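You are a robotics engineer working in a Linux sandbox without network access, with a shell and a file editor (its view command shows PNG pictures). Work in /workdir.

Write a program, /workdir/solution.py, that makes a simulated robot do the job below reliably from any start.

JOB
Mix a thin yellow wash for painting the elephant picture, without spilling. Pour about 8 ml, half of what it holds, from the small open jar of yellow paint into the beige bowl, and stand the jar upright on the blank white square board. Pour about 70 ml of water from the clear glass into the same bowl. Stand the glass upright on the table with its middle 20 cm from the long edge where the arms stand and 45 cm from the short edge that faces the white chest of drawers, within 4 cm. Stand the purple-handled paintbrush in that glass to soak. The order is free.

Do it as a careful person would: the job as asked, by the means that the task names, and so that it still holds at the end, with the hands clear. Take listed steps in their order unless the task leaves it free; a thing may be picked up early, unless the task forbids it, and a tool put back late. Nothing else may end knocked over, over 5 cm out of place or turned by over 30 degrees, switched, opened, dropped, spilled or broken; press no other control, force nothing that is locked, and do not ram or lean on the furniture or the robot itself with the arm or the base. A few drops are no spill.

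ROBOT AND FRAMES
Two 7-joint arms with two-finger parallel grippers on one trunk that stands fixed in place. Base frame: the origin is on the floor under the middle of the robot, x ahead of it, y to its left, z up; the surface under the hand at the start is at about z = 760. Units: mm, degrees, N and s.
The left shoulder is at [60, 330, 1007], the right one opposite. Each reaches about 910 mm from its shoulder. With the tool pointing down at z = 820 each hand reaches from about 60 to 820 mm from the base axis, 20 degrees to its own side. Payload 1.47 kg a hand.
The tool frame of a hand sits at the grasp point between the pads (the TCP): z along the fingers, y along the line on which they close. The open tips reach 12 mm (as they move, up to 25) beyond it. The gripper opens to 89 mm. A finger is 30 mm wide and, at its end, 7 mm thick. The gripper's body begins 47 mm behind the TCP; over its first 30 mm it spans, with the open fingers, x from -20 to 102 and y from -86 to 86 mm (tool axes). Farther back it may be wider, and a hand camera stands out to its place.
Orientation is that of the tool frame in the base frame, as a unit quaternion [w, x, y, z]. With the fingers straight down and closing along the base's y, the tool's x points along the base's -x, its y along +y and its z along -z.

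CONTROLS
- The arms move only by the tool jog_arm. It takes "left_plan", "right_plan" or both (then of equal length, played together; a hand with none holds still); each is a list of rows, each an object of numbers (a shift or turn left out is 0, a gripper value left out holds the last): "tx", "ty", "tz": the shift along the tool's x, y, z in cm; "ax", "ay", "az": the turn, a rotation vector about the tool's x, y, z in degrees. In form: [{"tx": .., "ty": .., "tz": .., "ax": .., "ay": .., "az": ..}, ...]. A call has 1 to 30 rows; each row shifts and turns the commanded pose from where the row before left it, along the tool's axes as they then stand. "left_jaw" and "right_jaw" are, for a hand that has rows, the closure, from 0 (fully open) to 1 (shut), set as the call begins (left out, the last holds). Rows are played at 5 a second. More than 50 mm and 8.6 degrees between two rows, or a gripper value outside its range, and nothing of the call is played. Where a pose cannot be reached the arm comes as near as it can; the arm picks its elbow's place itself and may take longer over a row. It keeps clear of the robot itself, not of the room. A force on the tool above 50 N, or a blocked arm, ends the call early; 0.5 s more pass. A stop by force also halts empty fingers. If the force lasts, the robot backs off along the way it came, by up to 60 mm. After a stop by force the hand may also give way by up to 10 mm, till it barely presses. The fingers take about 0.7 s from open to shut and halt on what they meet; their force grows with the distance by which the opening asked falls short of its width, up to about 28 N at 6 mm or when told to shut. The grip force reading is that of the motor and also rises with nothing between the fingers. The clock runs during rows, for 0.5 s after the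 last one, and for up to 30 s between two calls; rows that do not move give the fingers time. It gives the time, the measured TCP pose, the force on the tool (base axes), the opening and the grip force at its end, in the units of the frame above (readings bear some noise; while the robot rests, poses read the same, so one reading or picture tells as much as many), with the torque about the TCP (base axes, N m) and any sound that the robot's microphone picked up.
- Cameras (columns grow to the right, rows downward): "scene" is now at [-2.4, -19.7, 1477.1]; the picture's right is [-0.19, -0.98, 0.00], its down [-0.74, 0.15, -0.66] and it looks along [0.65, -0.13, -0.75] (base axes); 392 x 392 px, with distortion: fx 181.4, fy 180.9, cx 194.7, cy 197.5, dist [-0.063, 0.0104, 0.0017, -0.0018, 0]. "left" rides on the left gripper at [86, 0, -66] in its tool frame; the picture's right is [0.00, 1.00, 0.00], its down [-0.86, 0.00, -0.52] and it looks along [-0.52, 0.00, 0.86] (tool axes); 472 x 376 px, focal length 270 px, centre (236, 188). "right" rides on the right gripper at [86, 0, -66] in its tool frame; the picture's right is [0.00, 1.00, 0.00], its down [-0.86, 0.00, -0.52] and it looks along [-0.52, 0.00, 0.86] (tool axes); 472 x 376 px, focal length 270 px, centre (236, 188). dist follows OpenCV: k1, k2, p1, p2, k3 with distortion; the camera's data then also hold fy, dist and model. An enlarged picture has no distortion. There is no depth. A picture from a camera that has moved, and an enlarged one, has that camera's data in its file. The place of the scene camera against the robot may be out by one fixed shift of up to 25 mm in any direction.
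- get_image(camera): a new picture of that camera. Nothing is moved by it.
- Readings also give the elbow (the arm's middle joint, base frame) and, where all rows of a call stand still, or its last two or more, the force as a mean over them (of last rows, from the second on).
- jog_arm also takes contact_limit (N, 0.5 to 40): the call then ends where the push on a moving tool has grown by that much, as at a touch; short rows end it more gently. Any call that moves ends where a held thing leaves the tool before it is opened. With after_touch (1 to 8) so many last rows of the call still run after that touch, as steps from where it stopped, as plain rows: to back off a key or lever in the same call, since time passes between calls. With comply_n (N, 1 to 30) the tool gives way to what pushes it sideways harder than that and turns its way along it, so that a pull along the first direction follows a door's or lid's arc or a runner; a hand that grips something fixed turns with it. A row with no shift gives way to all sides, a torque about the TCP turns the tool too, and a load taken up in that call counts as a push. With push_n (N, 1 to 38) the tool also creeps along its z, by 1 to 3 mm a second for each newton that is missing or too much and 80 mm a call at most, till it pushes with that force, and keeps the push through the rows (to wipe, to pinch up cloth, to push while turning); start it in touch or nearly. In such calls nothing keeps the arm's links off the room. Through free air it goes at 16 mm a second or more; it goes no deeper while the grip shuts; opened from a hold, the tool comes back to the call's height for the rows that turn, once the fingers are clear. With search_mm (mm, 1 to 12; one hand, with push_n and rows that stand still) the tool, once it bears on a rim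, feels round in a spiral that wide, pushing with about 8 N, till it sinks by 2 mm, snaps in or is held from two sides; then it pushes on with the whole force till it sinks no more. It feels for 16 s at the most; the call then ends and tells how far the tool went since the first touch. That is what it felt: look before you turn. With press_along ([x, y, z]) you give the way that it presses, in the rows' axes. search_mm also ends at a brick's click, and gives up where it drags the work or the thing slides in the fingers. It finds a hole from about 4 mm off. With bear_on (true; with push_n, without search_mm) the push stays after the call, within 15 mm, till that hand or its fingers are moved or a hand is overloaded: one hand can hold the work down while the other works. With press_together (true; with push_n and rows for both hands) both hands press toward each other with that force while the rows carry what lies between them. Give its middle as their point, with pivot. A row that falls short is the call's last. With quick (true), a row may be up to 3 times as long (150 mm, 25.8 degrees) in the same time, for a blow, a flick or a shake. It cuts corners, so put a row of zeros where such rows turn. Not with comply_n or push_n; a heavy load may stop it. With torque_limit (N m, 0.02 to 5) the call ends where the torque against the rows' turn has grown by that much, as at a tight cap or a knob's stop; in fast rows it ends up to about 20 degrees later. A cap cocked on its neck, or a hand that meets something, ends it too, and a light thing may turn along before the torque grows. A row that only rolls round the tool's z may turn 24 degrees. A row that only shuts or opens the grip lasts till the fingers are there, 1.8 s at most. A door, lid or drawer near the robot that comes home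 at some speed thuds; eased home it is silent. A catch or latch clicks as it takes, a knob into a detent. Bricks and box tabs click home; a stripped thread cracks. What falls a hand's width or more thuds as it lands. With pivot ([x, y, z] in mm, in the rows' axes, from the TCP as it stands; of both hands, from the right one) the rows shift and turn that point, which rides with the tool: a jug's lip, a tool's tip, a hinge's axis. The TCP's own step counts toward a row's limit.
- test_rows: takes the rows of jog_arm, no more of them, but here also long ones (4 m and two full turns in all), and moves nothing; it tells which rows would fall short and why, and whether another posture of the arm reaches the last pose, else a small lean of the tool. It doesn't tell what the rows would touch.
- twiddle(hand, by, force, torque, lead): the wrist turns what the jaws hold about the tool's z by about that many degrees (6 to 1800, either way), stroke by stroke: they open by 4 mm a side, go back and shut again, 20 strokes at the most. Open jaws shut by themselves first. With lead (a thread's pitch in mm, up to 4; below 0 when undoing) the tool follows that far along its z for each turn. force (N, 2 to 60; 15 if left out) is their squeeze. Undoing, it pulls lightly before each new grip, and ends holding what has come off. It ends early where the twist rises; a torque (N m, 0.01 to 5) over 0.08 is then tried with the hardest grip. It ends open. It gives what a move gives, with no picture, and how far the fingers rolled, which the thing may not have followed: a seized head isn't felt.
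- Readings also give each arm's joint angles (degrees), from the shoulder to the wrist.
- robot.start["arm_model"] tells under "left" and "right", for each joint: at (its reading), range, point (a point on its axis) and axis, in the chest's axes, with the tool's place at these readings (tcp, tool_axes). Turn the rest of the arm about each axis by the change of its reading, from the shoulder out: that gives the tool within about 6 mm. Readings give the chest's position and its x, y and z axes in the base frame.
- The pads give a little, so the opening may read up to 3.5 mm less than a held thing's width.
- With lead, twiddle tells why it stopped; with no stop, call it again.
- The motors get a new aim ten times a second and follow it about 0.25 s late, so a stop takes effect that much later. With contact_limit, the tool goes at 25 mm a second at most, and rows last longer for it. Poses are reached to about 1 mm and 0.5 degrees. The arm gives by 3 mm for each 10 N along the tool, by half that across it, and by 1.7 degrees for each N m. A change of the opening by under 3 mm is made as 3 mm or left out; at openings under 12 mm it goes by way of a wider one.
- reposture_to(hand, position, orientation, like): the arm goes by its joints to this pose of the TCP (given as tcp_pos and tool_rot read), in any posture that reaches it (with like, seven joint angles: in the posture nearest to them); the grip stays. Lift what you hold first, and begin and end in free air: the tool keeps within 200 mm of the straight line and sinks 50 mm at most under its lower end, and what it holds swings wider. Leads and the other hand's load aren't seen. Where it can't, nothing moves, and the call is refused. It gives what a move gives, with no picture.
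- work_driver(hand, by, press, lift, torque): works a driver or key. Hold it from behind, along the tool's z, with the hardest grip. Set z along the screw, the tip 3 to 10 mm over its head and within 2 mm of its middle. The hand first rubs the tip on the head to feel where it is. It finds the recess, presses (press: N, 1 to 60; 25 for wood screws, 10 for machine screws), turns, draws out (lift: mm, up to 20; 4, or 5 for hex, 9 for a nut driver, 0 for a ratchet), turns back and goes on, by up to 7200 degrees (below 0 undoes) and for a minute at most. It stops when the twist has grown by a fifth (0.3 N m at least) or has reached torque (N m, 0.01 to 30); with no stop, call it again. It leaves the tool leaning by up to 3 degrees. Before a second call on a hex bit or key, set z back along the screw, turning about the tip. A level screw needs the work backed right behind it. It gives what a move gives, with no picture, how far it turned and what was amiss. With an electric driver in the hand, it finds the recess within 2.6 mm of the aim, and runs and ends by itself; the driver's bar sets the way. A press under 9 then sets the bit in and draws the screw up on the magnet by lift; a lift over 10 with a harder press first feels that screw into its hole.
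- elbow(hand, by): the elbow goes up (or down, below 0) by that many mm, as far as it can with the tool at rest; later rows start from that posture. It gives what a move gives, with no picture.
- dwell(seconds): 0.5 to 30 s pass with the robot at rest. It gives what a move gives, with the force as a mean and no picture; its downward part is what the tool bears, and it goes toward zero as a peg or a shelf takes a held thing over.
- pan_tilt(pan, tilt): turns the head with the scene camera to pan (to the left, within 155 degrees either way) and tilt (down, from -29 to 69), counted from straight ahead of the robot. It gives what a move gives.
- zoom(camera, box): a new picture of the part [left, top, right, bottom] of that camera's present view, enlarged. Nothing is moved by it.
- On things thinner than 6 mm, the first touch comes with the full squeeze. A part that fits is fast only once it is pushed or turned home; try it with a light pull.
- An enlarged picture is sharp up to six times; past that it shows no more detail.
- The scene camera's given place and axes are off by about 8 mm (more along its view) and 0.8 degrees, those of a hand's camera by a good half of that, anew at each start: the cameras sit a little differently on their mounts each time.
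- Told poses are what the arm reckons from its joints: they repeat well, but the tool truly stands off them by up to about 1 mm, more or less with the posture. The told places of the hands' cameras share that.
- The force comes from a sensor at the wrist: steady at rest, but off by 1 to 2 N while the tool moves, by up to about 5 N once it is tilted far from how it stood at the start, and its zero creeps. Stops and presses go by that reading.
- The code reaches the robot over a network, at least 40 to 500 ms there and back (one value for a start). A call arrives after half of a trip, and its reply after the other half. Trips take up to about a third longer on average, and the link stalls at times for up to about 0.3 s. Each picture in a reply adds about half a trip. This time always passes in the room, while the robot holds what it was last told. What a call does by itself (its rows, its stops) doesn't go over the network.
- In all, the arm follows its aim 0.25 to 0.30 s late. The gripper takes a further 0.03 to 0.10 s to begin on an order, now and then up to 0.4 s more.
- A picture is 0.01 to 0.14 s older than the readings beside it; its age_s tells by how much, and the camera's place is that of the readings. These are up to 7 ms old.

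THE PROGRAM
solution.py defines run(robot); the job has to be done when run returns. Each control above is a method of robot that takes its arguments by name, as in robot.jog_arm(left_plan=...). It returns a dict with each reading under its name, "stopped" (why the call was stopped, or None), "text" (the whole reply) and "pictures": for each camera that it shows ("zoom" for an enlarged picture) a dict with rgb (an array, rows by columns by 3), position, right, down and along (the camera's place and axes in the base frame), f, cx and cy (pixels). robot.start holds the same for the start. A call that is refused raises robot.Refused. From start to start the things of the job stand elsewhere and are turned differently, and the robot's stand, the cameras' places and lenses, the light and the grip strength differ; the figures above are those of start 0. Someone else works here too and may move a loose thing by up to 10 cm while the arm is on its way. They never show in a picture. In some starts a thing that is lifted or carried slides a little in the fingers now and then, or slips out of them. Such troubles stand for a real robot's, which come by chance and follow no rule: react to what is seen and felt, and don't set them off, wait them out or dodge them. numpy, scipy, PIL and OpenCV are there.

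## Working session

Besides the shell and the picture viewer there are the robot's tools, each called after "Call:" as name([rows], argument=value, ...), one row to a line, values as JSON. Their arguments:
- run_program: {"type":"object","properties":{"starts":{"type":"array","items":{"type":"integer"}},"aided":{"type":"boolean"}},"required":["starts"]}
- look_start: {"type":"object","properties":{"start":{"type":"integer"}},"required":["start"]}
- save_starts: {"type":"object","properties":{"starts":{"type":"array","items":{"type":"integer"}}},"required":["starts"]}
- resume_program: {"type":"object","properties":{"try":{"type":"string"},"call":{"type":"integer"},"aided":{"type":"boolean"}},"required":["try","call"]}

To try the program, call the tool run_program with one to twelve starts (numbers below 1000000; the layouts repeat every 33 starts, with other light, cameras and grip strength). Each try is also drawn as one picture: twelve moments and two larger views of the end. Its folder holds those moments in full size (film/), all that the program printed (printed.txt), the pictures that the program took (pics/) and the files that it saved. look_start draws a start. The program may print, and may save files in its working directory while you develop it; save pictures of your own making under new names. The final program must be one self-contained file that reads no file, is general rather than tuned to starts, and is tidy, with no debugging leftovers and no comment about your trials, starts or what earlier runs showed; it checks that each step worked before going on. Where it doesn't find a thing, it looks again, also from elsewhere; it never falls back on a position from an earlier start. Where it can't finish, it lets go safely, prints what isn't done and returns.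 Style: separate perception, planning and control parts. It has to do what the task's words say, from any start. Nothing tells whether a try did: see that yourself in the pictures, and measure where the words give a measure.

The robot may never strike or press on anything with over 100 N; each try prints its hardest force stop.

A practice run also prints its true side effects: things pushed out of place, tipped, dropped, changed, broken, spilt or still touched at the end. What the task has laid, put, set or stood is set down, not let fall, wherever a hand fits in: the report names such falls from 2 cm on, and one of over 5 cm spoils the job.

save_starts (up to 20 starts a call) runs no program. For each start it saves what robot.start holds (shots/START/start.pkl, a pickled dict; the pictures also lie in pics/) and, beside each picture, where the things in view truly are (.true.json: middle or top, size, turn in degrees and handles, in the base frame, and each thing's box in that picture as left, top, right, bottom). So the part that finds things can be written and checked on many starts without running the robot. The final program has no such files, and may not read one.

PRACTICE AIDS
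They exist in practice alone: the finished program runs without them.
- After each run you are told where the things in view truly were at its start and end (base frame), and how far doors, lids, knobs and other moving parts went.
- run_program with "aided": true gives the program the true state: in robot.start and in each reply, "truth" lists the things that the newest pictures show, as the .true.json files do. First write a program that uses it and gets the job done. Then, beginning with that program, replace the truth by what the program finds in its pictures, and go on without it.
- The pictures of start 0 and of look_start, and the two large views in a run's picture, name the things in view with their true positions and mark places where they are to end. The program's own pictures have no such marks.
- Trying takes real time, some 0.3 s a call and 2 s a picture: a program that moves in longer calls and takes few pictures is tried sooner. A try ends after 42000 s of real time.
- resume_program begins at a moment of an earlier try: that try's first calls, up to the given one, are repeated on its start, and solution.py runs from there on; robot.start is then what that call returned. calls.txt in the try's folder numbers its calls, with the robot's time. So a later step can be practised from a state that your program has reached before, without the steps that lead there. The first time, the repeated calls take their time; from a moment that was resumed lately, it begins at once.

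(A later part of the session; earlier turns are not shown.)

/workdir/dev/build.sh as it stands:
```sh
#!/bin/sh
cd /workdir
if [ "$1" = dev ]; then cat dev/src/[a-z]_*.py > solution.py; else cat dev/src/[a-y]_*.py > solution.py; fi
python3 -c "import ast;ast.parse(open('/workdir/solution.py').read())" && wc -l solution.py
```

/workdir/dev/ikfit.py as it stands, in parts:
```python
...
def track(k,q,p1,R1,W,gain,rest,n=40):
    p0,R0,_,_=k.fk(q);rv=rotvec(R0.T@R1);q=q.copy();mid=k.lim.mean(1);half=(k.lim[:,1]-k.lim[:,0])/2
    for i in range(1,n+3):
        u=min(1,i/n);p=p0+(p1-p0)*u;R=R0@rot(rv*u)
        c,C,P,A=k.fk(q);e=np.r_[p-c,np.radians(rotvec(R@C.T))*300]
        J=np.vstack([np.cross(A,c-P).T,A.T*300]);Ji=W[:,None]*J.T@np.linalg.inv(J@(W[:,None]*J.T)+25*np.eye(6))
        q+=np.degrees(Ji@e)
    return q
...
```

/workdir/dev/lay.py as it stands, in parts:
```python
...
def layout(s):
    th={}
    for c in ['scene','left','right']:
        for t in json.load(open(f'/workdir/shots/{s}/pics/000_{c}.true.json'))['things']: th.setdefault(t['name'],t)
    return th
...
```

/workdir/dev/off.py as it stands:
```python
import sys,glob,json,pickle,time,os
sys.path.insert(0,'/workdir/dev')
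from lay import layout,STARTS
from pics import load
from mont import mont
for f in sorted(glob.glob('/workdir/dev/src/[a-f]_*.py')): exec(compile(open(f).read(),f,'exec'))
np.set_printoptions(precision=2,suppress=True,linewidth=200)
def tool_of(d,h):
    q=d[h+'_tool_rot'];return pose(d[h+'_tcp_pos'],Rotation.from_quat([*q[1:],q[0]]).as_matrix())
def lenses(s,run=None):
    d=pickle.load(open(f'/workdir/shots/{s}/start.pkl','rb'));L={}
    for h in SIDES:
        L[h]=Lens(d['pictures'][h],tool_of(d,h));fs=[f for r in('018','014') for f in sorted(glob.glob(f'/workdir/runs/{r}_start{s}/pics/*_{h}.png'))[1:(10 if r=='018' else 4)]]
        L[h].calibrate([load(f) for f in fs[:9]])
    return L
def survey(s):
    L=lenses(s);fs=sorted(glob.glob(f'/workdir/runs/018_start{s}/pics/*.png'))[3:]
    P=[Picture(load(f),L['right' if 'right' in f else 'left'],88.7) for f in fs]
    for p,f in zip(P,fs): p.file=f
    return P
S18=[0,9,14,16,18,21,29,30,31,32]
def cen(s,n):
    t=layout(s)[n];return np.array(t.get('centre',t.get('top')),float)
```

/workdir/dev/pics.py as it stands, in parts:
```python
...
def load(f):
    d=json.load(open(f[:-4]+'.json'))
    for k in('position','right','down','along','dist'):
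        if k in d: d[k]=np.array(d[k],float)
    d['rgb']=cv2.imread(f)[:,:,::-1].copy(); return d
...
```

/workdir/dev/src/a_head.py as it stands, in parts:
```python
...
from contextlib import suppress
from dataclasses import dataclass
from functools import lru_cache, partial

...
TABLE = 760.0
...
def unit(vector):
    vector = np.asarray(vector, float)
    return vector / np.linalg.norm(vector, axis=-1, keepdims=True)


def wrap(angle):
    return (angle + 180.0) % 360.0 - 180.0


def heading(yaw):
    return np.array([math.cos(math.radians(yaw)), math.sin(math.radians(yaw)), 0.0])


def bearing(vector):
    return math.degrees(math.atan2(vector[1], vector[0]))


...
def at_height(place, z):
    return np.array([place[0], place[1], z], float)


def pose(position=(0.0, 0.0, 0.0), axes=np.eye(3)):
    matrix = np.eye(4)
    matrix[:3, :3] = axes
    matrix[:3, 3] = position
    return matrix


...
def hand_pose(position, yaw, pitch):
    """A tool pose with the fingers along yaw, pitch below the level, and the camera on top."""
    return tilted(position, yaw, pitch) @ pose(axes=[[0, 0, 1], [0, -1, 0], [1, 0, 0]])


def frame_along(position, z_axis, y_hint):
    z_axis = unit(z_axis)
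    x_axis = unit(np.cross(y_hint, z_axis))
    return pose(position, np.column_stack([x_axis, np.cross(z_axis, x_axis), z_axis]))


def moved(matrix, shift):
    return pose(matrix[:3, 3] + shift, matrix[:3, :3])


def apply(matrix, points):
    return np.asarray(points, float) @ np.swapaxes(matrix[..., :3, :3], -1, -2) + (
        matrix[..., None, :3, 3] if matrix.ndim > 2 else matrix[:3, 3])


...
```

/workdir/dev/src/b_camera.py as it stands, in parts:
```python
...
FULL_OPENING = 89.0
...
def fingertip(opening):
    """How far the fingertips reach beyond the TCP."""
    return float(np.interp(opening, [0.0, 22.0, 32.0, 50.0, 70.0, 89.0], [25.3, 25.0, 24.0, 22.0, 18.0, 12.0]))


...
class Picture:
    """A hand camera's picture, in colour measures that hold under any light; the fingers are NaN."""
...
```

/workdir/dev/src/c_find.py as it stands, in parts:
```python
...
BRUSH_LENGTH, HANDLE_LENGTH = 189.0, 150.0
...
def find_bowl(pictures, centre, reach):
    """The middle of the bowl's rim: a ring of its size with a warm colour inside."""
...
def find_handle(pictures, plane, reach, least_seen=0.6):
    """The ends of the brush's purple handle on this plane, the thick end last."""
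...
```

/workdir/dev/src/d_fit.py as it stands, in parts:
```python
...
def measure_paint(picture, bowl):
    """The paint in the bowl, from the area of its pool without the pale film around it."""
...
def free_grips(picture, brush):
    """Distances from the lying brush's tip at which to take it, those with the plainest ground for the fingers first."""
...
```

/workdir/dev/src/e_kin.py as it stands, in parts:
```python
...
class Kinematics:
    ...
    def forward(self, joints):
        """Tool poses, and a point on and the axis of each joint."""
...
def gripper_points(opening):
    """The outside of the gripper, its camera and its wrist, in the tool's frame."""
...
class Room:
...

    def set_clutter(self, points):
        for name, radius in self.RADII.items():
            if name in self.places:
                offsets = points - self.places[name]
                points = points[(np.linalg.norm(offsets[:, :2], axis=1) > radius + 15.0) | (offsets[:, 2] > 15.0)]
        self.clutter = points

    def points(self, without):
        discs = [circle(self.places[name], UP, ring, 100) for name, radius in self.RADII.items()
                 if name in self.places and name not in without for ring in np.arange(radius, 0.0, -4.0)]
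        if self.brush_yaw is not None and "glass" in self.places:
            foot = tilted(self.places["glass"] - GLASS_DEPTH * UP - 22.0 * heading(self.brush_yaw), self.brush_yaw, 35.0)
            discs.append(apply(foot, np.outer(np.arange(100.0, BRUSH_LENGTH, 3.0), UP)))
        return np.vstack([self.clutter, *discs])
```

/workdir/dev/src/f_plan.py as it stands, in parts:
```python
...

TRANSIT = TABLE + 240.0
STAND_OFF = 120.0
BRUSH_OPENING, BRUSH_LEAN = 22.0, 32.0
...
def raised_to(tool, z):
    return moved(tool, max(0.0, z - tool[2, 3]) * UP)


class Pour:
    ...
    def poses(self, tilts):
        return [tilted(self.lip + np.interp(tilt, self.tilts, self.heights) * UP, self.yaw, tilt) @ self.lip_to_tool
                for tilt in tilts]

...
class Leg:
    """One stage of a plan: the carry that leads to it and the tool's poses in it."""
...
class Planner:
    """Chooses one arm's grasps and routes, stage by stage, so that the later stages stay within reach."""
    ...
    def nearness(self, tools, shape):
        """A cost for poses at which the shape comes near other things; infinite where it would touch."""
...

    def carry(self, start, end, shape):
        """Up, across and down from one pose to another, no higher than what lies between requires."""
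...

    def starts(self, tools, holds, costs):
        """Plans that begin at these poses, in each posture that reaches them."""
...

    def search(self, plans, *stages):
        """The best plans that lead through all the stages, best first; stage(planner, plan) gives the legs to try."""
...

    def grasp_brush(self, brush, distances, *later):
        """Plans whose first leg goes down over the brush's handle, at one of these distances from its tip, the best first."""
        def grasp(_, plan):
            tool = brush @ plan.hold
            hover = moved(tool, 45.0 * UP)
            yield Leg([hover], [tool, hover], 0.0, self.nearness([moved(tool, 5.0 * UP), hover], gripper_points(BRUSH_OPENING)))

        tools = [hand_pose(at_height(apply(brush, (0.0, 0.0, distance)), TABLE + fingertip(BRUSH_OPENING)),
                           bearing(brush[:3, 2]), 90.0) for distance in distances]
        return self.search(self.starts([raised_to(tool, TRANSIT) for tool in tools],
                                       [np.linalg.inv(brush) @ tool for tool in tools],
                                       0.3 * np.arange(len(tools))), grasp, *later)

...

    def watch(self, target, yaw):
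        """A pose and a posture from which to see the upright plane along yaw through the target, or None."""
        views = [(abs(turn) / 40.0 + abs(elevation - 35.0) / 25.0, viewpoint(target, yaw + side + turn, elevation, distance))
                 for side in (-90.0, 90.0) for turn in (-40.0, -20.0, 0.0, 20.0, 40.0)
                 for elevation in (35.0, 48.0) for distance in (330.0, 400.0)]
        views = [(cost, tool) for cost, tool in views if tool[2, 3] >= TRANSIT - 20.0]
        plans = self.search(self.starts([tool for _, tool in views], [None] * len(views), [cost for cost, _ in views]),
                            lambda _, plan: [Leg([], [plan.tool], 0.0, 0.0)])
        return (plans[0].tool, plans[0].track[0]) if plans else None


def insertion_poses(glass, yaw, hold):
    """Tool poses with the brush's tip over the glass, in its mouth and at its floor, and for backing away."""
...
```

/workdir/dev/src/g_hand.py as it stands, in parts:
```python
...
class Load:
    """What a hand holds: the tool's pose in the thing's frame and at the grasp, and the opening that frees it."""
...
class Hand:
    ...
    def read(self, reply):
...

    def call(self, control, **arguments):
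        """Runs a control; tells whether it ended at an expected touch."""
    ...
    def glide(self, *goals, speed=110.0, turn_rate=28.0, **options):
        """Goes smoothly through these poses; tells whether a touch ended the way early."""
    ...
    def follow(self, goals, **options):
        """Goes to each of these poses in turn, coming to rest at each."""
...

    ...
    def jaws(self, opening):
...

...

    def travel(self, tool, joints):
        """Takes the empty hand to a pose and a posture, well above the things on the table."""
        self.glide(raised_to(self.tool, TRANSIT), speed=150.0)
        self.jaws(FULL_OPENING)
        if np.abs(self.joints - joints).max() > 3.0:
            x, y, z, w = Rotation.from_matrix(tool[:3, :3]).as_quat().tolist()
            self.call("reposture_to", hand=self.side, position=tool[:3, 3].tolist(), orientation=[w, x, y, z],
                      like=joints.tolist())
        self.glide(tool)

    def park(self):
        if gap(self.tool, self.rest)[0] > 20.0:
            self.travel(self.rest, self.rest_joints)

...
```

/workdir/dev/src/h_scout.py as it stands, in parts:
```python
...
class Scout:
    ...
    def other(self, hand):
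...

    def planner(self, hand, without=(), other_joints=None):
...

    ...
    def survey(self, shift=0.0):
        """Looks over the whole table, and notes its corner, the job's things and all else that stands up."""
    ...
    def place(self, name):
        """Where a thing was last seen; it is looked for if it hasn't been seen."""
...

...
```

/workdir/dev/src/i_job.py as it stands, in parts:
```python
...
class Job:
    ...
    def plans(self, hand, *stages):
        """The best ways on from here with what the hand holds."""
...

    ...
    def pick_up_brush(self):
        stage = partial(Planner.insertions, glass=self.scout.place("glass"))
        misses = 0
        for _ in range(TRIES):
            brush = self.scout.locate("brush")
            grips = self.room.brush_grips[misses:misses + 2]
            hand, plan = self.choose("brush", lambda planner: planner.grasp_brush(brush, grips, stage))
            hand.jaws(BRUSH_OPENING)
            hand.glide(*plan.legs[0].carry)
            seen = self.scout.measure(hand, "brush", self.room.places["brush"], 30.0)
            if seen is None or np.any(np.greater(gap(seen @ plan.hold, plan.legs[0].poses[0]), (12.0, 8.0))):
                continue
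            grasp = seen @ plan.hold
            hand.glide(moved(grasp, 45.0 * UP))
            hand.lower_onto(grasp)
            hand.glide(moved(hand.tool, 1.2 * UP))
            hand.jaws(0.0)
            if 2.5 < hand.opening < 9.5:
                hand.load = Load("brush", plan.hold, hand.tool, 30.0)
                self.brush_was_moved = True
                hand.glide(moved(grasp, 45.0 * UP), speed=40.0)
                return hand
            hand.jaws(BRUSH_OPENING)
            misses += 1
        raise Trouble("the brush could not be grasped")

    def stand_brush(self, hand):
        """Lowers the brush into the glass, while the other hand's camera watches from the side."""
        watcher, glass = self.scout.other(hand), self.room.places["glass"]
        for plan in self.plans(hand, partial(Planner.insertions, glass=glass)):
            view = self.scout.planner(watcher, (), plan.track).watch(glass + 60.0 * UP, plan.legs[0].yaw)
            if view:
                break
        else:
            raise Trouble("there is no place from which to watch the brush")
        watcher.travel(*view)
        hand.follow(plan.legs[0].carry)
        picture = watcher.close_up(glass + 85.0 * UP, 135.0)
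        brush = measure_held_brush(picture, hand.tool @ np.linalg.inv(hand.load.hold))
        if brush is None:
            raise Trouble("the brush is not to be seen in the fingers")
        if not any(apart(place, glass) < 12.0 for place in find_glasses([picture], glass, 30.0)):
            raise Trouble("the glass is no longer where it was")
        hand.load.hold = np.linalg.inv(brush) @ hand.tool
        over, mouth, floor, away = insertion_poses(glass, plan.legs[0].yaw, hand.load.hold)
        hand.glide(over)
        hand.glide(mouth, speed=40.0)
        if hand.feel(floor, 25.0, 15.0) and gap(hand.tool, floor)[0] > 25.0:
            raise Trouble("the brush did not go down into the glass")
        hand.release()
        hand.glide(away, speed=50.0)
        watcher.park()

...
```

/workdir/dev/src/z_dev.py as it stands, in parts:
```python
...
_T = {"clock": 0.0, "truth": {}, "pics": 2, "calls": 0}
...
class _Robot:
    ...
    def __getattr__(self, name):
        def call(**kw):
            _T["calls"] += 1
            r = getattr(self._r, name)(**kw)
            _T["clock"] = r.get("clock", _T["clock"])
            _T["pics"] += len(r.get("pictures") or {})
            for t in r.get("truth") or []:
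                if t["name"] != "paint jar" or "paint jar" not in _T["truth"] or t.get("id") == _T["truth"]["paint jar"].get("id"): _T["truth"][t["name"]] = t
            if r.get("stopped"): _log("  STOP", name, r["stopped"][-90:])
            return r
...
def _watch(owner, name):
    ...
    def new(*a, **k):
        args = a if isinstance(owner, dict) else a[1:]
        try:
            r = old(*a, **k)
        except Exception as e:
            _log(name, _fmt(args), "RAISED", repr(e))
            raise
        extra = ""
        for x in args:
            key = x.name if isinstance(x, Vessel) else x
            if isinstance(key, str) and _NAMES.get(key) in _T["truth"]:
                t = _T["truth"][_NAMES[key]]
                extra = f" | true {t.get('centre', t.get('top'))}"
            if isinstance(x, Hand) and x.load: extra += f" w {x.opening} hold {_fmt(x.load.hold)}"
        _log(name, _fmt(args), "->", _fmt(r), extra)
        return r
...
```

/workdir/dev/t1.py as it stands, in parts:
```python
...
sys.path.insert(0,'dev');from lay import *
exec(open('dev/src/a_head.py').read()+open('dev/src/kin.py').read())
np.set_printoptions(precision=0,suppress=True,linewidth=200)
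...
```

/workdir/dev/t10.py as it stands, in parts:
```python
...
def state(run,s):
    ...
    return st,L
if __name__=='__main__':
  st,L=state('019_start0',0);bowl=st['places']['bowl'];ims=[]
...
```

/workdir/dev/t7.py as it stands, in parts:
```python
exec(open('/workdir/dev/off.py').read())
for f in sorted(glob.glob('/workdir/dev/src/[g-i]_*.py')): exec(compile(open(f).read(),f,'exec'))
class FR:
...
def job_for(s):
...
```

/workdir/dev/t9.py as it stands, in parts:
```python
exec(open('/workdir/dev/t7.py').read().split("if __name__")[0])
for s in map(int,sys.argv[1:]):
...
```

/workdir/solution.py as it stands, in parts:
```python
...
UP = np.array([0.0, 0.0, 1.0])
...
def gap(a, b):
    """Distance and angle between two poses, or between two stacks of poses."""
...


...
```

```bash
cd /workdir; python3 - <<'EOF'
s=open('dev/src/z_dev.py').read()
i=s.index('                if t["name"] != "paint jar"');j=s.index('\n',i)
s=s[:i]+'                if t["name"] != "paint jar" or max(t["size"]) < 39: _T["truth"][t["name"]] = t'+s[j:]
s=s.replace('''{t.get('centre', t.get('top'))}"''','''{t.get('centre', t.get('top'))} tilt {t.get('tilt')}"''')
open('dev/src/z_dev.py','w').write(s)
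s=open('dev/t7.py').read()
s=s[:s.index("if __name__")]
open('dev/t7.py','w').write(s)
EOF
cat > dev/t11.py <<'EOF'
exec(open('/workdir/dev/t10.py').read().split("if __name__")[0])
exec(open('/workdir/dev/t7.py').read())
st,L=state('019_start0',0);bowl=st['places']['bowl']
print([round(measure_paint(Picture(load(f),L['left'],31.),bowl),1) for f in sorted(glob.glob('runs/020_start0/pics/*_left.png'))])
print([find_bowl([Picture(load(f),L['left'],31.)],bowl,8) for f in sorted(glob.glob('runs/020_start0/pics/*_left.png'))[::3]])
for n,w in(('172',88.7),('177',22)):
    p=Picture(load(f'runs/019_start0/pics/{n}_zoom.png'),L['left'],w);t=time.time()
    e=find_handle([p],pose((555,33,763)),45);al=unit(e[0]-e[1]);b=frame_along(e[0]-189*al,al,np.cross(UP,al));print(e.ravel(),free_grips(p,b),time.time()-t)
for s in S18[:4]:
    P=survey(s)[1:19:3];t=time.time();print(s,find_handle(P,pose((620,0,764)),600).ravel(),cen(s,'flat paintbrush'),layout(s)['flat paintbrush']['yaw'],time.time()-t)
EOF
python3 dev/t11.py; cat > dev/t12.py <<'EOF'
exec(open('/workdir/dev/t7.py').read())
for s in map(int,sys.argv[1:]):
    J=job_for(s);R=J.room;R.places['glass']=at_height(R.glass_goal,845);R.places['jar']=at_height(R.places['board'],803)
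    b=layout(s).get('flat paintbrush')
    al=-heading(b['yaw']);brush=frame_along(at_height(b['centre'],763)-94.5*al,al,np.cross(UP,al));out=f"{s} {b['centre'][:2]} {b['yaw']}"
    opts=[]
    for h in J.hands:
        pl=J.scout.planner(h,('brush',));P=pl.grasp_brush(brush,[135.,125.],partial(Planner.insertions,glass=R.places['glass']))
        out+=f" {h.side} {P[0].cost:.1f}/{P[0].legs[1].yaw:.0f}" if P else f" {h.side} NONE"
        if P: opts.append((P[0].cost,h.side,h,P[0]))
    if opts:
        _,_,h,p=min(opts);k=[i for i in range(len(p.track)) if gap(h.kinematics.forward(p.track[i:i+1])[0][0],p.legs[0].poses[-1])[0]<6][-1]
        h.tool,h.joints,h.load=p.legs[0].poses[-1],p.track[k],Load('brush',p.hold,None,30)
        for i,plan in enumerate(J.plans(h,partial(Planner.insertions,glass=R.places['glass']))):
            v=J.scout.planner(J.scout.other(h),(),plan.track).watch(R.places['glass']+60*UP,plan.legs[0].yaw)
            if v: out+=f" watch#{i} cost {plan.cost:.1f} yaw {plan.legs[0].yaw:.0f} rel {wrap(bearing(v[0][:3,2])-plan.legs[0].yaw):.0f} {v[0][:3,3].round()}";break
        else: out+=' NO WATCH'
    print(out)
EOF
python3 dev/t12.py 0 1 2 3 4 5 6 7 8 9 10 12 13 14 15 16 17 18 19 20 21 22 23 24 25 26 27 28 29 30 31 32
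```

```text
[0.2, 3.3, 4.7, 6.6, 6.2, 7.7, 7.3, 9.5, 9.0, 8.9]
[array([289.5,   8.5, 801. ]), array([291.,  10., 801.]), array([291. ,   8.5, 801. ]), array([291.,  10., 801.])]
[501.36 -20.37 763.   608.74  87.14 763.  ] [np.float64(135.0), np.float64(125.0), np.float64(145.0), np.float64(115.0), np.float64(155.0)] 0.0732107162475586
[501.74 -19.59 763.   616.44  95.82 763.  ] [np.float64(145.0), np.float64(155.0), np.float64(135.0), np.float64(125.0), np.float64(115.0)] 0.05848956108093262
0 [500.26 -22.76 764.   613.63  90.37 764.  ] [568.  46. 767.] 45.0 0.3021683692932129
9 [ 503.05 -121.55  764.    612.81  -12.31  764.  ] [568. -54. 767.] 45.0 0.26817965507507324
14 [552.62 -70.62 764.   659.94  38.09 764.  ] [618.  -4. 767.] 45.0 0.22305703163146973
16 [426.41 182.98 764.   454.65  34.15 764.  ] [440.  91. 763.] -79.0 0.21036505699157715
0 [568.0, 46.0] 45.0 left NONE right NONE
1 [568.0, -54.0] 45.0 left 0.3/-140 right 0.8/-120 watch#0 cost 0.3 yaw -140 rel -110 [ 482. -448. 1004.]
2 [568.0, -53.0] 45.0 left 0.3/-140 right 0.8/-120 watch#0 cost 0.3 yaw -140 rel -110 [ 482. -448. 1004.]
3 [362.0, 7.0] -8.0 left 0.6/-140 right 0.6/100 watch#0 cost 0.2 yaw -140 rel -110 [ 482. -448. 1004.]
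4 [568.0, -54.0] 45.0 left 0.3/-140 right 0.8/-120 watch#0 cost 0.3 yaw -140 rel -110 [ 482. -448. 1004.]
5 [568.0, 46.0] 45.0 left 0.3/-140 right 2.2/-140 watch#0 cost 0.2 yaw -140 rel -90 [ 546. -311. 1004.]
6 [568.0, -54.0] 45.0 left 0.3/-140 right 0.8/-120 watch#0 cost 0.3 yaw -140 rel -110 [ 482. -448. 1004.]
7 [568.0, 47.0] 45.0 left 0.3/-140 right 2.2/-140 watch#0 cost 0.2 yaw -140 rel -90 [ 546. -311. 1004.]
8 [618.0, -4.0] 45.0 left 0.3/-120 right 0.7/-120 watch#0 cost 0.3 yaw -120 rel -130 [ 532. -398. 1004.]
9 [568.0, -54.0] 45.0 left NONE right NONE
10 [618.0, -4.0] 45.0 left 0.3/-120 right 0.7/-120 watch#0 cost 0.3 yaw -120 rel -130 [ 532. -398. 1004.]
12 [618.0, -54.0] 45.0 left 3.7/-120 right 0.4/-100 watch#0 cost 0.3 yaw -100 rel 50 [ 288.  -45. 1044.]
13 [568.0, -54.0] 45.0 left 0.3/-140 right 0.8/-120 watch#0 cost 0.3 yaw -140 rel -110 [ 482. -448. 1004.]
14 [618.0, -4.0] 45.0 left 0.3/-120 right 0.7/-120 watch#0 cost 0.3 yaw -120 rel -130 [ 532. -398. 1004.]
15 [568.0, -54.0] 45.0 left 0.3/-140 right 0.8/-120 watch#0 cost 0.3 yaw -140 rel -110 [ 482. -448. 1004.]
16 [440.0, 91.0] -79.0 left 2.6/-20 right 2.4/120 NO WATCH
17 [618.0, -104.0] 45.0 left NONE right 0.4/-100 watch#0 cost 0.3 yaw -100 rel 50 [ 288.  -95. 1044.]
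18 [618.0, -54.0] 45.0 left 3.5/-120 right 0.4/-100 watch#0 cost 0.3 yaw -100 rel 50 [ 288.  -45. 1044.]
19 [568.0, -54.0] 45.0 left 0.3/-140 right 0.8/-120 watch#0 cost 0.3 yaw -140 rel -110 [ 482. -448. 1004.]
20 [618.0, -54.0] 45.0 left 3.6/-120 right 0.4/-100 watch#0 cost 0.3 yaw -100 rel 50 [ 288.  -45. 1044.]
21 [618.0, -154.0] 45.0 left NONE right 0.3/-120 watch#0 cost 0.2 yaw -120 rel 50 [ 368.  -98. 1044.]
22 [568.0, -104.0] 45.0 left 1.4/-120 right 0.4/-120 watch#0 cost 0.3 yaw -120 rel 50 [ 318.  -48. 1044.]
23 [568.0, 46.0] 45.0 left 0.3/-140 right 2.2/-140 watch#0 cost 0.2 yaw -140 rel -90 [ 546. -311. 1004.]
24 [568.0, -54.0] 45.0 left 0.3/-140 right 0.8/-120 watch#0 cost 0.3 yaw -140 rel -110 [ 482. -448. 1004.]
25 [568.0, -4.0] 45.0 left 0.3/-140 right 1.3/-120 watch#0 cost 0.2 yaw -140 rel -110 [ 482. -398. 1004.]
26 [618.0, -104.0] 45.0 left NONE right 0.4/-100 watch#0 cost 0.3 yaw -100 rel 50 [ 288.  -95. 1044.]
27 [568.0, -3.0] 45.0 left 0.3/-140 right 1.4/-120 watch#0 cost 0.2 yaw -140 rel -110 [ 482. -398. 1004.]
28 [568.0, -4.0] 45.0 left 0.3/-140 right 1.4/-120 watch#0 cost 0.2 yaw -140 rel -110 [ 482. -398. 1004.]
29 [568.0, -53.0] 45.0 left 0.3/-140 right 0.8/-120 watch#0 cost 0.3 yaw -140 rel -110 [ 482. -448. 1004.]
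30 [496.0, 190.0] -9.0 left 5.5/-120 right 0.5/140 watch#0 cost 0.4 yaw 140 rel 110 [ 602.  102. 1044.]
31 [634.0, 280.0] -6.0 left 9.1/40 right NONE watch#0 cost 5.7 yaw 40 rel 50 [ 460. -468. 1044.]
32 [369.0, -76.0] -10.0 left 0.6/-100 right 0.4/100 watch#3 cost 1.4 yaw 120 rel 130 [ 502.  -98. 1044.]
```

```bash
cd /workdir; python3 - <<'EOF'
def sub(f,a,b):
    s=open('/workdir/dev/src/'+f).read();assert s.count(a)==1,(f,a,s.count(a));open('/workdir/dev/src/'+f,'w').write(s.replace(a,b))
def between(f,a,b,new):
    s=open('dev/src/'+f).read();i=s.index(a);j=s.index(b,i) if b else len(s);open('dev/src/'+f,'w').write(s[:i]+new+s[j:])
between('f_plan.py','    def grasp_brush','    def watch','''    def grasp_brush(self, brush, distances, glass):
        """Plans that go down over the brush's handle, at one of these distances from its tip, if the arm also reaches the glass."""
        def grasp(_, plan):
            tool = brush @ plan.hold
            hover = moved(tool, 45.0 * UP)
            yield Leg([hover], [tool, hover], 0.0, self.nearness([moved(tool, 18.0 * UP), hover], gripper_points(BRUSH_OPENING)))

        tools = [hand_pose(at_height(apply(brush, (0.0, 0.0, distance)), TABLE + fingertip(BRUSH_OPENING)),
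                           bearing(brush[:3, 2]), 90.0) for distance in distances]
        plans = self.search(self.starts([raised_to(tool, TRANSIT) for tool in tools],
                                        [np.linalg.inv(brush) @ tool for tool in tools], 0.5 * np.arange(len(tools))), grasp)
        return [replace(plan, cost=plan.cost + later.cost) for plan in plans[:1] for later in self.insertions(glass, plan.hold)[:1]]

    def insertions(self, glass, hold):
        """Plans that begin high over the glass and lower the brush into it."""
        def lower(_, plan):
            yaw = bearing(plan.tool[:3, 2])
            poses = insertion_poses(glass, yaw, hold)
            yield Leg([plan.tool, poses[0]], poses[1:], yaw, self.nearness(poses, gripper_points(BRUSH_OPENING)))

        tools = [raised_to(insertion_poses(glass, yaw, hold)[0], BRUSH_TRANSIT) for yaw in np.arange(-180.0, 180.0, 20.0)]
        return self.search(self.starts(tools, [hold] * len(tools), np.zeros(len(tools))), lower)

''')
sub('f_plan.py','TRANSIT = TABLE + 240.0\n','TRANSIT, BRUSH_TRANSIT = TABLE + 240.0, TABLE + 330.0\n')
sub('a_head.py','import dataclass\n','import dataclass, replace\n')
sub('i_job.py','        stage = partial(Planner.insertions, glass=self.scout.place("glass"))\n        misses = 0\n','        glass, misses = self.scout.place("glass"), 0\n')
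sub('i_job.py','grips, stage))','grips, glass))')
sub('i_job.py','for plan in self.plans(hand, partial(Planner.insertions, glass=glass)):','for plan in self.scout.planner(hand).insertions(glass, hand.load.hold):')
sub('i_job.py','''        watcher.travel(*view)
        hand.follow(plan.legs[0].carry)
''','''        hand.glide(raised_to(hand.tool, BRUSH_TRANSIT))
        hand.swing(plan.legs[0].carry[0], plan.track[0])
        hand.follow(plan.legs[0].carry)
        watcher.travel(*view)
''')
between('g_hand.py','    def travel','    def park','''    def swing(self, tool, joints):
        """Goes to a pose and a posture by the joints."""
        if np.abs(self.joints - joints).max() > 3.0:
            x, y, z, w = Rotation.from_matrix(tool[:3, :3]).as_quat().tolist()
            self.call("reposture_to", hand=self.side, position=tool[:3, 3].tolist(), orientation=[w, x, y, z],
                      like=joints.tolist())
        self.glide(tool)

    def travel(self, tool, joints):
        """Takes the empty hand to a pose and a posture, well above the things on the table."""
        self.glide(raised_to(self.tool, TRANSIT), speed=150.0)
        self.jaws(FULL_OPENING)
        self.swing(tool, joints)

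''')
EOF
cat > dev/t12.py <<'EOF'
exec(open('/workdir/dev/t7.py').read())
for s in map(int,sys.argv[1:]):
    J=job_for(s);R=J.room;g=R.places['glass']=at_height(R.glass_goal,845);R.places['jar']=at_height(R.places['board'],803)
    b=layout(s).get('flat paintbrush')
    al=-heading(b['yaw']);brush=frame_along(at_height(b['centre'],763)-94.5*al,al,np.cross(UP,al));out=f"{s} {b['centre'][:2]} {b['yaw']}"
    c=apply(np.linalg.inv(brush),R.clutter);c=c[(abs(c[:,1])<30)&(abs(c[:,2]-135)<30)]
    if len(c): out+=f' clutter {len(c)} h{abs(c[:,0]).max()+3:.0f}'
    opts=[]
    for h in J.hands:
        pl=J.scout.planner(h,('brush',));P=pl.grasp_brush(brush,[135.,125.],g)
        out+=f" {h.side} {P[0].cost:.1f}" if P else f" {h.side} NONE"
        if P: opts.append((P[0].cost,h.side,h,P[0]))
    if opts:
        _,_,h,p=min(opts)
        for i,plan in enumerate(J.scout.planner(h).insertions(g,p.hold)):
            v=J.scout.planner(J.scout.other(h),(),plan.track).watch(g+60*UP,plan.legs[0].yaw)
            if v: out+=f" watch#{i} cost {plan.cost:.1f} yaw {plan.legs[0].yaw:.0f} rel {wrap(bearing(v[0][:3,2])-plan.legs[0].yaw):.0f} {v[0][:3,3].round()} q5 {plan.track[0,4]:.0f}";break
        else: out+=' NO WATCH'
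    print(out)
EOF
python3 dev/t12.py 0 1 3 9 12 16 17 21 30 31 32
```

```text
0 [568.0, 46.0] 45.0 clutter 34 h18 left 2.4 right 3.2 watch#0 cost 0.2 yaw -140 rel -90 [ 546. -311. 1004.] q5 56
1 [568.0, -54.0] 45.0 left 0.1 right 0.4 watch#0 cost 0.1 yaw -120 rel -130 [ 482. -448. 1004.] q5 61
3 [362.0, 7.0] -8.0 left 0.2 right 0.2 watch#0 cost 0.1 yaw -120 rel -130 [ 482. -448. 1004.] q5 61
9 [568.0, -54.0] 45.0 clutter 80 h18 left 2.4 right 2.6 watch#0 cost 0.2 yaw -120 rel -130 [ 482. -448. 1004.] q5 61
12 [618.0, -54.0] 45.0 left 0.9 right 0.2 watch#2 cost 0.1 yaw 120 rel 130 [ 532.  -52. 1004.] q5 45
16 [440.0, 91.0] -79.0 left 2.1 right 2.1 watch#0 cost 0.1 yaw 120 rel 110 [ 546.  -39. 1004.] q5 47
17 [618.0, -104.0] 45.0 left NONE right 0.2 watch#1 cost 0.1 yaw -100 rel 50 [ 288.  -95. 1044.] q5 -46
21 [618.0, -154.0] 45.0 left NONE right 0.1 watch#2 cost 0.1 yaw 80 rel -130 [ 342. -210. 1049.] q5 55
30 [496.0, 190.0] -9.0 left 2.7 right 0.1 watch#0 cost 0.1 yaw 120 rel 130 [ 582.   48. 1004.] q5 51
31 [634.0, 280.0] -6.0 left 3.4 right NONE watch#0 cost 0.1 yaw -120 rel -130 [ 532. -398. 1004.] q5 60
32 [369.0, -76.0] -10.0 left 0.5 right 0.2 watch#4 cost 0.1 yaw -120 rel 50 [ 318.  -98. 1044.] q5 -39
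```

```bash
cd /workdir; cat > dev/ed.py <<'EOF'
def sub(f,a,b):
    s=open('/workdir/dev/src/'+f).read();assert s.count(a)==1,(f,a,s.count(a));open('/workdir/dev/src/'+f,'w').write(s.replace(a,b))
def span(f,a,b,new):
    s=open('/workdir/dev/src/'+f).read();i=s.index(a);j=s.index(b,i) if b else len(s);open('/workdir/dev/src/'+f,'w').write(s[:i]+new+s[j:])
EOF
python3 - <<'EOF'
exec(open('dev/ed.py').read())
span('e_kin.py','    def set_clutter','    def points','''    def forget(self, places, radius, top):
        """Drops the raised points around these places, which belong to one of the job's things."""
        distances = cKDTree(np.array(places)[:, :2]).query(self.clutter[:, :2])[0]
        self.clutter = self.clutter[(distances > radius) | (self.clutter[:, 2] > top)]

    def set_clutter(self, points):
        self.clutter = points
        for name, radius in self.RADII.items():
            if name in self.places:
                self.forget([self.places[name]], radius + 15.0, self.places[name][2] + 15.0)

''')
sub('i_job.py','''            grips = self.room''','''            self.room.forget(apply(brush, np.outer(np.arange(0.0, BRUSH_LENGTH, 5.0), UP)), 12.0, TABLE + 30.0)
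            grips = self.room''')
sub('f_plan.py','moved(tool, 18.0 * UP)','moved(tool, 12.0 * UP)')
EOF
dev/build.sh dev
```

```text
1801 solution.py
```

Call:
run_program(starts=[64,51,42,100], aided=true)

```text
start 64: the program ran to its end; ended at 384 s after 186 calls; force stops 0; side effects: none; picture: runs/021_start64/film.png
truly, at the start (base frame, mm): paint jar middle [478.0, 237.0, 779.0], turned 74.0 degrees; bead bowl middle [353.0, 33.0, 781.0], turned 36.0 degrees; blank board middle [393.0, 403.0, 762.0], turned -28.0 degrees; rinsing glass middle [827.0, -129.0, 803.0], turned 113.0 degrees; craft table top top [670.0, 100.0, 760.0], turned -90.0 degrees; flat paintbrush middle [634.0, 280.0, 763.0], turned -6.0 degrees; stick-on mirror middle [591.0, 375.0, 762.0], turned -90.0 degrees; stick-on mirror middle [582.0, 418.0, 762.0], turned -90.0 degrees; marker cap middle [643.0, 235.0, 766.0], turned 75.0 degrees; backing card middle [600.0, 400.0, 760.0], turned -78.0 degrees; stick-on mirror middle [618.0, 381.0, 762.0], turned -90.0 degrees; stick-on mirror middle [609.0, 424.0, 762.0], turned -90.0 degrees
truly, at the end (base frame, mm): paint jar middle [396.0, 406.0, 784.0], turned 20.0 degrees; bead bowl middle [353.0, 33.0, 781.0], turned 36.0 degrees; blank board middle [393.0, 403.0, 762.0], turned -28.0 degrees; rinsing glass middle [463.0, -192.0, 803.0], turned 159.0 degrees; craft table top top [670.0, 100.0, 760.0], turned -90.0 degrees; flat paintbrush middle [448.0, -216.0, 845.0], turned 59.0 degrees; crumpled paper middle [579.0, -590.0, 783.0], turned -90.0 degrees
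truly, parts that move: glue pump slides from 0 (shut) to 13 (open) mm: -0 at the start, -0 to -0 on the way, -0 at the end; shavings drawer slides from 0 (shut) to 52 (open) mm: -0 at the start, -0 to -0 on the way, -0 at the end; dryer switch slides from 0 (shut) to 16 (open) mm: -0 at the start, -0 to -0 on the way, -0 at the end
undone []
paint 7.2 water 74 clock 384 calls 186 pics 57 cpu 27

start 51: the program ran to its end; ended at 413 s after 190 calls; force stops 0; side effects: none; picture: runs/021_start51/film.png
truly, at the start (base frame, mm): paint jar middle [578.0, 153.0, 779.0], turned 37.0 degrees; bead bowl middle [359.0, -3.0, 781.0], turned 176.0 degrees; blank board middle [423.0, 343.0, 762.0], turned -64.0 degrees; rinsing glass middle [876.0, -282.0, 808.0], turned 177.0 degrees; craft table top top [670.0, 50.0, 760.0], turned -90.0 degrees; flat paintbrush middle [618.0, -54.0, 767.0], turned 45.0 degrees; eraser middle [570.0, -250.0, 766.0], turned -65.0 degrees; tape roll middle [580.0, -137.0, 763.0], turned 96.0 degrees; mixing cup middle [700.0, -195.0, 776.0], turned -90.0 degrees; pencil middle [684.0, -142.0, 763.0], turned -14.0 degrees
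truly, at the end (base frame, mm): paint jar middle [423.0, 343.0, 784.0], turned 52.0 degrees; bead bowl middle [359.0, -3.0, 781.0], turned 176.0 degrees; blank board middle [423.0, 343.0, 762.0], turned -64.0 degrees; rinsing glass middle [460.0, -250.0, 803.0], turned -121.0 degrees; craft table top top [670.0, 50.0, 760.0], turned -90.0 degrees; flat paintbrush middle [447.0, -224.0, 845.0], turned -60.0 degrees; crumpled paper middle [579.0, -640.0, 783.0], turned -90.0 degrees
truly, parts that move: glue pump slides from 0 (shut) to 13 (open) mm: -0 at the start, -0 to -0 on the way, -0 at the end; dryer switch slides from 0 (shut) to 16 (open) mm: 0 at the start, 0 to 0 on the way, 0 at the end; shavings drawer slides from 0 (shut) to 52 (open) mm: -0 at the start, -0 to -0 on the way, -0 at the end
undone []
paint 7.8 water 66 clock 413 calls 190 pics 57 cpu 27

start 42: the program ran to its end; ended at 1306 s after 807 calls; force stops 0; side effects: none; picture: runs/021_start42/film.png
truly, at the start (base frame, mm): paint jar middle [854.0, 72.0, 779.0], turned 97.0 degrees; bead bowl middle [335.0, -68.0, 781.0], turned 97.0 degrees; blank board middle [411.0, 164.0, 762.0], turned 156.0 degrees; rinsing glass middle [764.0, -238.0, 803.0], turned -121.0 degrees; craft table top top [620.0, 50.0, 760.0], turned -90.0 degrees; flat paintbrush middle [568.0, -54.0, 767.0], turned 45.0 degrees; eraser middle [520.0, -250.0, 766.0], turned -65.0 degrees; tape roll middle [530.0, -137.0, 763.0], turned 96.0 degrees; marker cap middle [593.0, 185.0, 766.0], turned 75.0 degrees; mixing cup middle [650.0, -195.0, 776.0], turned -90.0 degrees; elephant picture middle [631.0, 29.0, 762.0], turned -107.0 degrees; dryer switch middle [676.0, -385.0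, 810.0], slid to -0.0 (shut 0.0, open 16.0); pencil middle [634.0, -142.0, 763.0], turned -14.0 degrees; marker pen middle [644.0, 172.0, 766.0], turned 75.0 degrees; stick-on mirror middle [541.0, 325.0, 762.0], turned -90.0 degrees; paint jar lid middle [672.0, 73.0, 770.0], turned -90.0 degrees
truly, at the end (base frame, mm): paint jar middle [852.0, 74.0, 779.0], turned 87.0 degrees; bead bowl middle [335.0, -68.0, 781.0], turned 97.0 degrees; blank board middle [411.0, 164.0, 762.0], turned 156.0 degrees; rinsing glass middle [409.0, -250.0, 803.0], turned -77.0 degrees; craft table top top [620.0, 50.0, 760.0], turned -90.0 degrees; flat paintbrush middle [572.0, -55.0, 767.0], turned 45.0 degrees; crumpled paper middle [529.0, -640.0, 783.0], turned -90.0 degrees; colouring pencil middle [583.0, -534.0, 763.0], turned 4.0 degrees; colouring pencil middle [577.0, -504.0, 763.0], turned 1.0 degrees; colouring pencil middle [571.0, -473.0, 763.0], turned -2.0 degrees
truly, parts that move: dryer switch slides from 0 (shut) to 16 (open) mm: -0 at the start, -0 to -0 on the way, -0 at the end; glue pump slides from 0 (shut) to 13 (open) mm: -0 at the start, -0 to -0 on the way, -0 at the end; shavings drawer slides from 0 (shut) to 52 (open) mm: -0 at the start, -0 to -0 on the way, -0 at the end
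Mishap: the left arm fell short of a pose.
Mishap: the left arm fell short of a pose.
Mishap: the left arm fell short of a pose.
Mishap: the left arm fell short of a pose.
Mishap: the left arm refused a move: it found no way there; nothing moved.
Mishap: the left arm refused a move: it found no way there; nothing moved.
Mishap: the left arm refused a move: it found no way there; nothing moved.
Mishap: the left arm refused a move: it found no way there; nothing moved.
undone ['paint in the bowl, jar on the board', 'brush in the glass']
paint 0.0 water 76 clock 1306 calls 807 pics 286 cpu 96

start 100: the program ran to its end; ended at 1502 s after 807 calls; force stops 0; side effects: none; picture: runs/021_start100/film.png
truly, at the start (base frame, mm): paint jar middle [715.0, 292.0, 779.0], turned -172.0 degrees; bead bowl middle [341.0, -81.0, 781.0], turned -98.0 degrees; blank board middle [319.0, 281.0, 762.0], turned -131.0 degrees; rinsing glass middle [792.0, -256.0, 803.0], turned 151.0 degrees; craft table top top [620.0, 50.0, 760.0], turned -90.0 degrees; flat paintbrush middle [568.0, -54.0, 767.0], turned 45.0 degrees; eraser middle [520.0, -250.0, 766.0], turned -65.0 degrees; tape roll middle [530.0, -137.0, 763.0], turned 96.0 degrees; mixing cup middle [650.0, -195.0, 776.0], turned -90.0 degrees; pencil middle [634.0, -142.0, 763.0], turned -14.0 degrees; marker cap middle [542.0, 734.0, 766.0], turned 85.0 degrees; dryer switch middle [676.0, -385.0, 810.0], slid to -0.0 (shut 0.0, open 16.0); marker cap middle [532.0, 760.0, 766.0], turned 92.0 degrees; stick-on mirror middle [532.0, 369.0, 762.0], turned -90.0 degrees; craft dryer middle [669.0, -383.0, 783.0], turned 160.0 degrees; colouring pencil middle [571.0, -473.0, 763.0], turned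 -2.0 degrees
truly, at the end (base frame, mm): paint jar middle [325.0, 286.0, 784.0], turned 116.0 degrees; bead bowl middle [341.0, -81.0, 781.0], turned -98.0 degrees; blank board middle [320.0, 282.0, 762.0], turned -131.0 degrees; rinsing glass middle [412.0, -246.0, 803.0], turned -164.0 degrees; craft table top top [620.0, 50.0, 760.0], turned -90.0 degrees; flat paintbrush middle [570.0, -57.0, 767.0], turned 45.0 degrees; crumpled paper middle [529.0, -640.0, 783.0], turned -90.0 degrees; colouring pencil middle [583.0, -534.0, 763.0], turned 4.0 degrees; colouring pencil middle [577.0, -504.0, 763.0], turned 1.0 degrees; marker cap middle [542.0, 734.0, 766.0], turned 85.0 degrees; colouring pencil middle [571.0, -473.0, 763.0], turned -2.0 degrees
truly, parts that move: dryer switch slides from 0 (shut) to 16 (open) mm: -0 at the start, -0 to -0 on the way, -0 at the end; glue pump slides from 0 (shut) to 13 (open) mm: -0 at the start, -0 to -0 on the way, -0 at the end; shavings drawer slides from 0 (shut) to 52 (open) mm: -0 at the start, -0 to -0 on the way, -0 at the end
Mishap: the left arm refused a move: it found no way there; nothing moved.
Mishap: the left arm refused a move: it found no way there; nothing moved.
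Mishap: the left arm refused a move: it found no way there; nothing moved.
Mishap: the left arm refused a move: it found no way there; nothing moved.
Mishap: the jar met no support.
Mishap: the board is no longer where it was.
Mishap: the board is no longer where it was.
undone ['paint in the bowl, jar on the board', 'brush in the glass']
paint 7.4 water 70 clock 1502 calls 807 pics 281 cpu 93
```

```bash
cd /workdir; for s in 42 100; do echo == $s; grep -E "choose|RAISED|STOP|is_done|look_ahead|set_down|check_hold" runs/021_start$s/log.txt | cut -c1-200 | awk 'NR<=14 || (s==100 && NR>26)' s=$s; done
```

```text
== 42
[  82.3 c63 p31] paint_is_done () -> False 
[  94.4 c69 p32] choose (jar, function) -> (left, Plan(cost 7.9 yaws [-18, 65, 65] pitch 50 q6 20))  | true [788.0, 2.0, 779.0] tilt 0
[ 122.7 c79 p33] bring_to_bowl (left, jar) RAISED Trouble('the left arm fell short of a pose')
[ 122.7 c79 p33] pour_paint (left) RAISED Trouble('the left arm fell short of a pose')
[ 146.9 c86 p33]   STOP jog_arm  as was asked; the commanded pose now lies on the row's line, as far along as the tool got
[ 148.5 c87 p33]   STOP jog_arm  as was asked; the commanded pose now lies on the row's line, as far along as the tool got
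[ 227.8 c151 p61] paint_is_done () -> False 
[ 240.6 c157 p62] choose (jar, function) -> (left, Plan(cost 7.9 yaws [-18, 65, 65] pitch 50 q6 20))  | true [788.0, 2.0, 779.0] tilt 0
[ 269.0 c167 p63] bring_to_bowl (left, jar) RAISED Trouble('the left arm fell short of a pose')
[ 269.0 c167 p63] pour_paint (left) RAISED Trouble('the left arm fell short of a pose')
[ 292.3 c173 p63]   STOP jog_arm  as was asked; the commanded pose now lies on the row's line, as far along as the tool got
[ 293.9 c174 p63]   STOP jog_arm  as was asked; the commanded pose now lies on the row's line, as far along as the tool got
[ 375.6 c238 p91] paint_is_done () -> False 
[ 389.3 c245 p92] choose (jar, function) -> (left, Plan(cost 7.8 yaws [-18, 65, 65] pitch 50 q6 19))  | true [788.0, 2.0, 779.0] tilt 0
== 100
[  91.6 c64 p31] paint_is_done () -> False 
[ 107.1 c69 p32] choose (jar, function) -> (left, Plan(cost 3.2 yaws [-63, -115, -135] pitch 30 q6 32))  | true [788.0, 188.0, 779.0] tilt 0
[ 133.2 c80 p34] check_hold (left, jar) -> None  | true [399.0, 36.0, 845.0] tilt 0
[ 133.2 c81 p35] look_ahead (left, bowl) -> True  | true [341.0, -81.0, 781.0] tilt 0
[ 180.0 c96 p39] look_ahead (left, board) -> True  | true [319.0, 281.0, 762.0] tilt 0
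[ 190.6 c99 p39]   STOP jog_arm  as was asked; the commanded pose now lies on the row's line, as far along as the tool got
[ 196.4 c101 p39] set_down (left, jar) -> None  | true [321.0, 284.0, 784.0] tilt 0
[ 209.3 c107 p41] paint_is_done () -> True 
[ 209.3 c107 p41] water_is_done () -> False 
[ 225.1 c112 p42] choose (glass, function) -> (right, Plan(cost 1.9 yaws [56, 122, 102] pitch 30 q6 43))  | true [792.0, -256.0, 803.0] tilt 0
[ 249.3 c121 p44] check_hold (right, glass) -> None  | true [420.0, -208.0, 870.0] tilt 0
[ 249.3 c122 p45] look_ahead (right, bowl) -> True  | true [341.0, -81.0, 781.0] tilt 0
[ 270.9 c129 p47] check_hold (right, glass) -> None  | true [422.0, -210.0, 870.0] tilt 0
[ 276.3 c132 p48] check_hold (right, glass) -> None  | true [437.0, -365.0, 864.0] tilt 0
[ 481.1 c245 p83] stand_brush (left) RAISED Trouble('the left arm refused a move: it found no way there; nothing moved')
[ 495.0 c250 p83]   STOP jog_arm  as was asked; the commanded pose now lies on the row's line, as far along as the tool got
[ 496.6 c251 p83]   STOP jog_arm  as was asked; the commanded pose now lies on the row's line, as far along as the tool got
[ 595.2 c320 p113] brush_is_done () -> False 
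[ 607.5 c326 p114] choose (brush, function) -> (left, Plan(cost 1.2 yaws [0] pitch 90 q6 52))  | true [569.0, -55.0, 767.0] tilt 4
[ 621.7 c332 p115]   STOP jog_arm  as was asked; the commanded pose now lies on the row's line, as far along as the tool got
[ 633.4 c337 p115] stand_brush (left) RAISED Trouble('the left arm refused a move: it found no way there; nothing moved')
[ 645.7 c341 p115]   STOP jog_arm  as was asked; the commanded pose now lies on the row's line, as far along as the tool got
[ 647.4 c342 p115]   STOP jog_arm  as was asked; the commanded pose now lies on the row's line, as far along as the tool got
[ 745.2 c411 p145] brush_is_done () -> False 
[ 755.6 c415 p146] choose (brush, function) -> (left, Plan(cost 0.1 yaws [0] pitch 90 q6 52))  | true [569.0, -56.0, 767.0] tilt 4
[ 769.9 c421 p147]   STOP jog_arm  as was asked; the commanded pose now lies on the row's line, as far along as the tool got
[ 781.6 c426 p147] stand_brush (left) RAISED Trouble('the left arm refused a move: it found no way there; nothing moved')
[ 793.8 c430 p147]   STOP jog_arm  as was asked; the commanded pose now lies on the row's line, as far along as the tool got
[ 795.4 c431 p147]   STOP jog_arm  as was asked; the commanded pose now lies on the row's line, as far along as the tool got
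[ 906.7 c503 p177] paint_is_done () -> False 
[ 929.2 c509 p178] choose (jar, function) -> (right, Plan(cost 2.3 yaws [117, 77] pitch 40 q6 40))  | true [321.0, 284.0, 784.0] tilt 0
[ 963.5 c521 p180] look_ahead (right, board) -> True  | true [320.0, 281.0, 762.0] tilt 0
[ 975.3 c524 p180] set_down (right, jar) RAISED Trouble('the jar met no support')
[1001.0 c531 p180]   STOP jog_arm  as was asked; the commanded pose now lies on the row's line, as far along as the tool got
[1002.6 c532 p180]   STOP jog_arm  as was asked; the commanded pose now lies on the row's line, as far along as the tool got
[1109.8 c602 p210] paint_is_done () -> False 
[1132.7 c608 p211] choose (jar, function) -> (right, Plan(cost 1.4 yaws [127, 67] pitch 30 q6 57))  | true [322.0, 284.0, 784.0] tilt 0
[1171.3 c623 p214] look_ahead (right, board) -> False  | true [320.0, 282.0, 762.0] tilt 0
[1180.6 c629 p216] look_ahead (right, board) RAISED Trouble('the board is no longer where it was')
[1180.6 c629 p216] set_down (right, jar) RAISED Trouble('the board is no longer where it was')
[1206.3 c636 p216]   STOP jog_arm  as was asked; the commanded pose now lies on the row's line, as far along as the tool got
[1207.9 c637 p216]   STOP jog_arm  as was asked; the commanded pose now lies on the row's line, as far along as the tool got
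[1316.0 c708 p246] paint_is_done () -> False 
[1340.8 c715 p247] choose (jar, function) -> (right, Plan(cost 2.0 yaws [127, 67] pitch 35 q6 53))  | true [324.0, 284.0, 784.0] tilt 0
[1375.6 c729 p250] look_ahead (right, board) RAISED Trouble('the board is no longer where it was')
[1375.6 c729 p250] set_down (right, jar) RAISED Trouble('the board is no longer where it was')
[1399.1 c735 p250]   STOP jog_arm  as was asked; the commanded pose now lies on the row's line, as far along as the tool got
[1400.7 c736 p250]   STOP jog_arm  as was asked; the commanded pose now lies on the row's line, as far along as the tool got
[1495.4 c802 p279] water_is_done () -> True 
[1499.4 c806 p281] brush_is_done () -> False 
```

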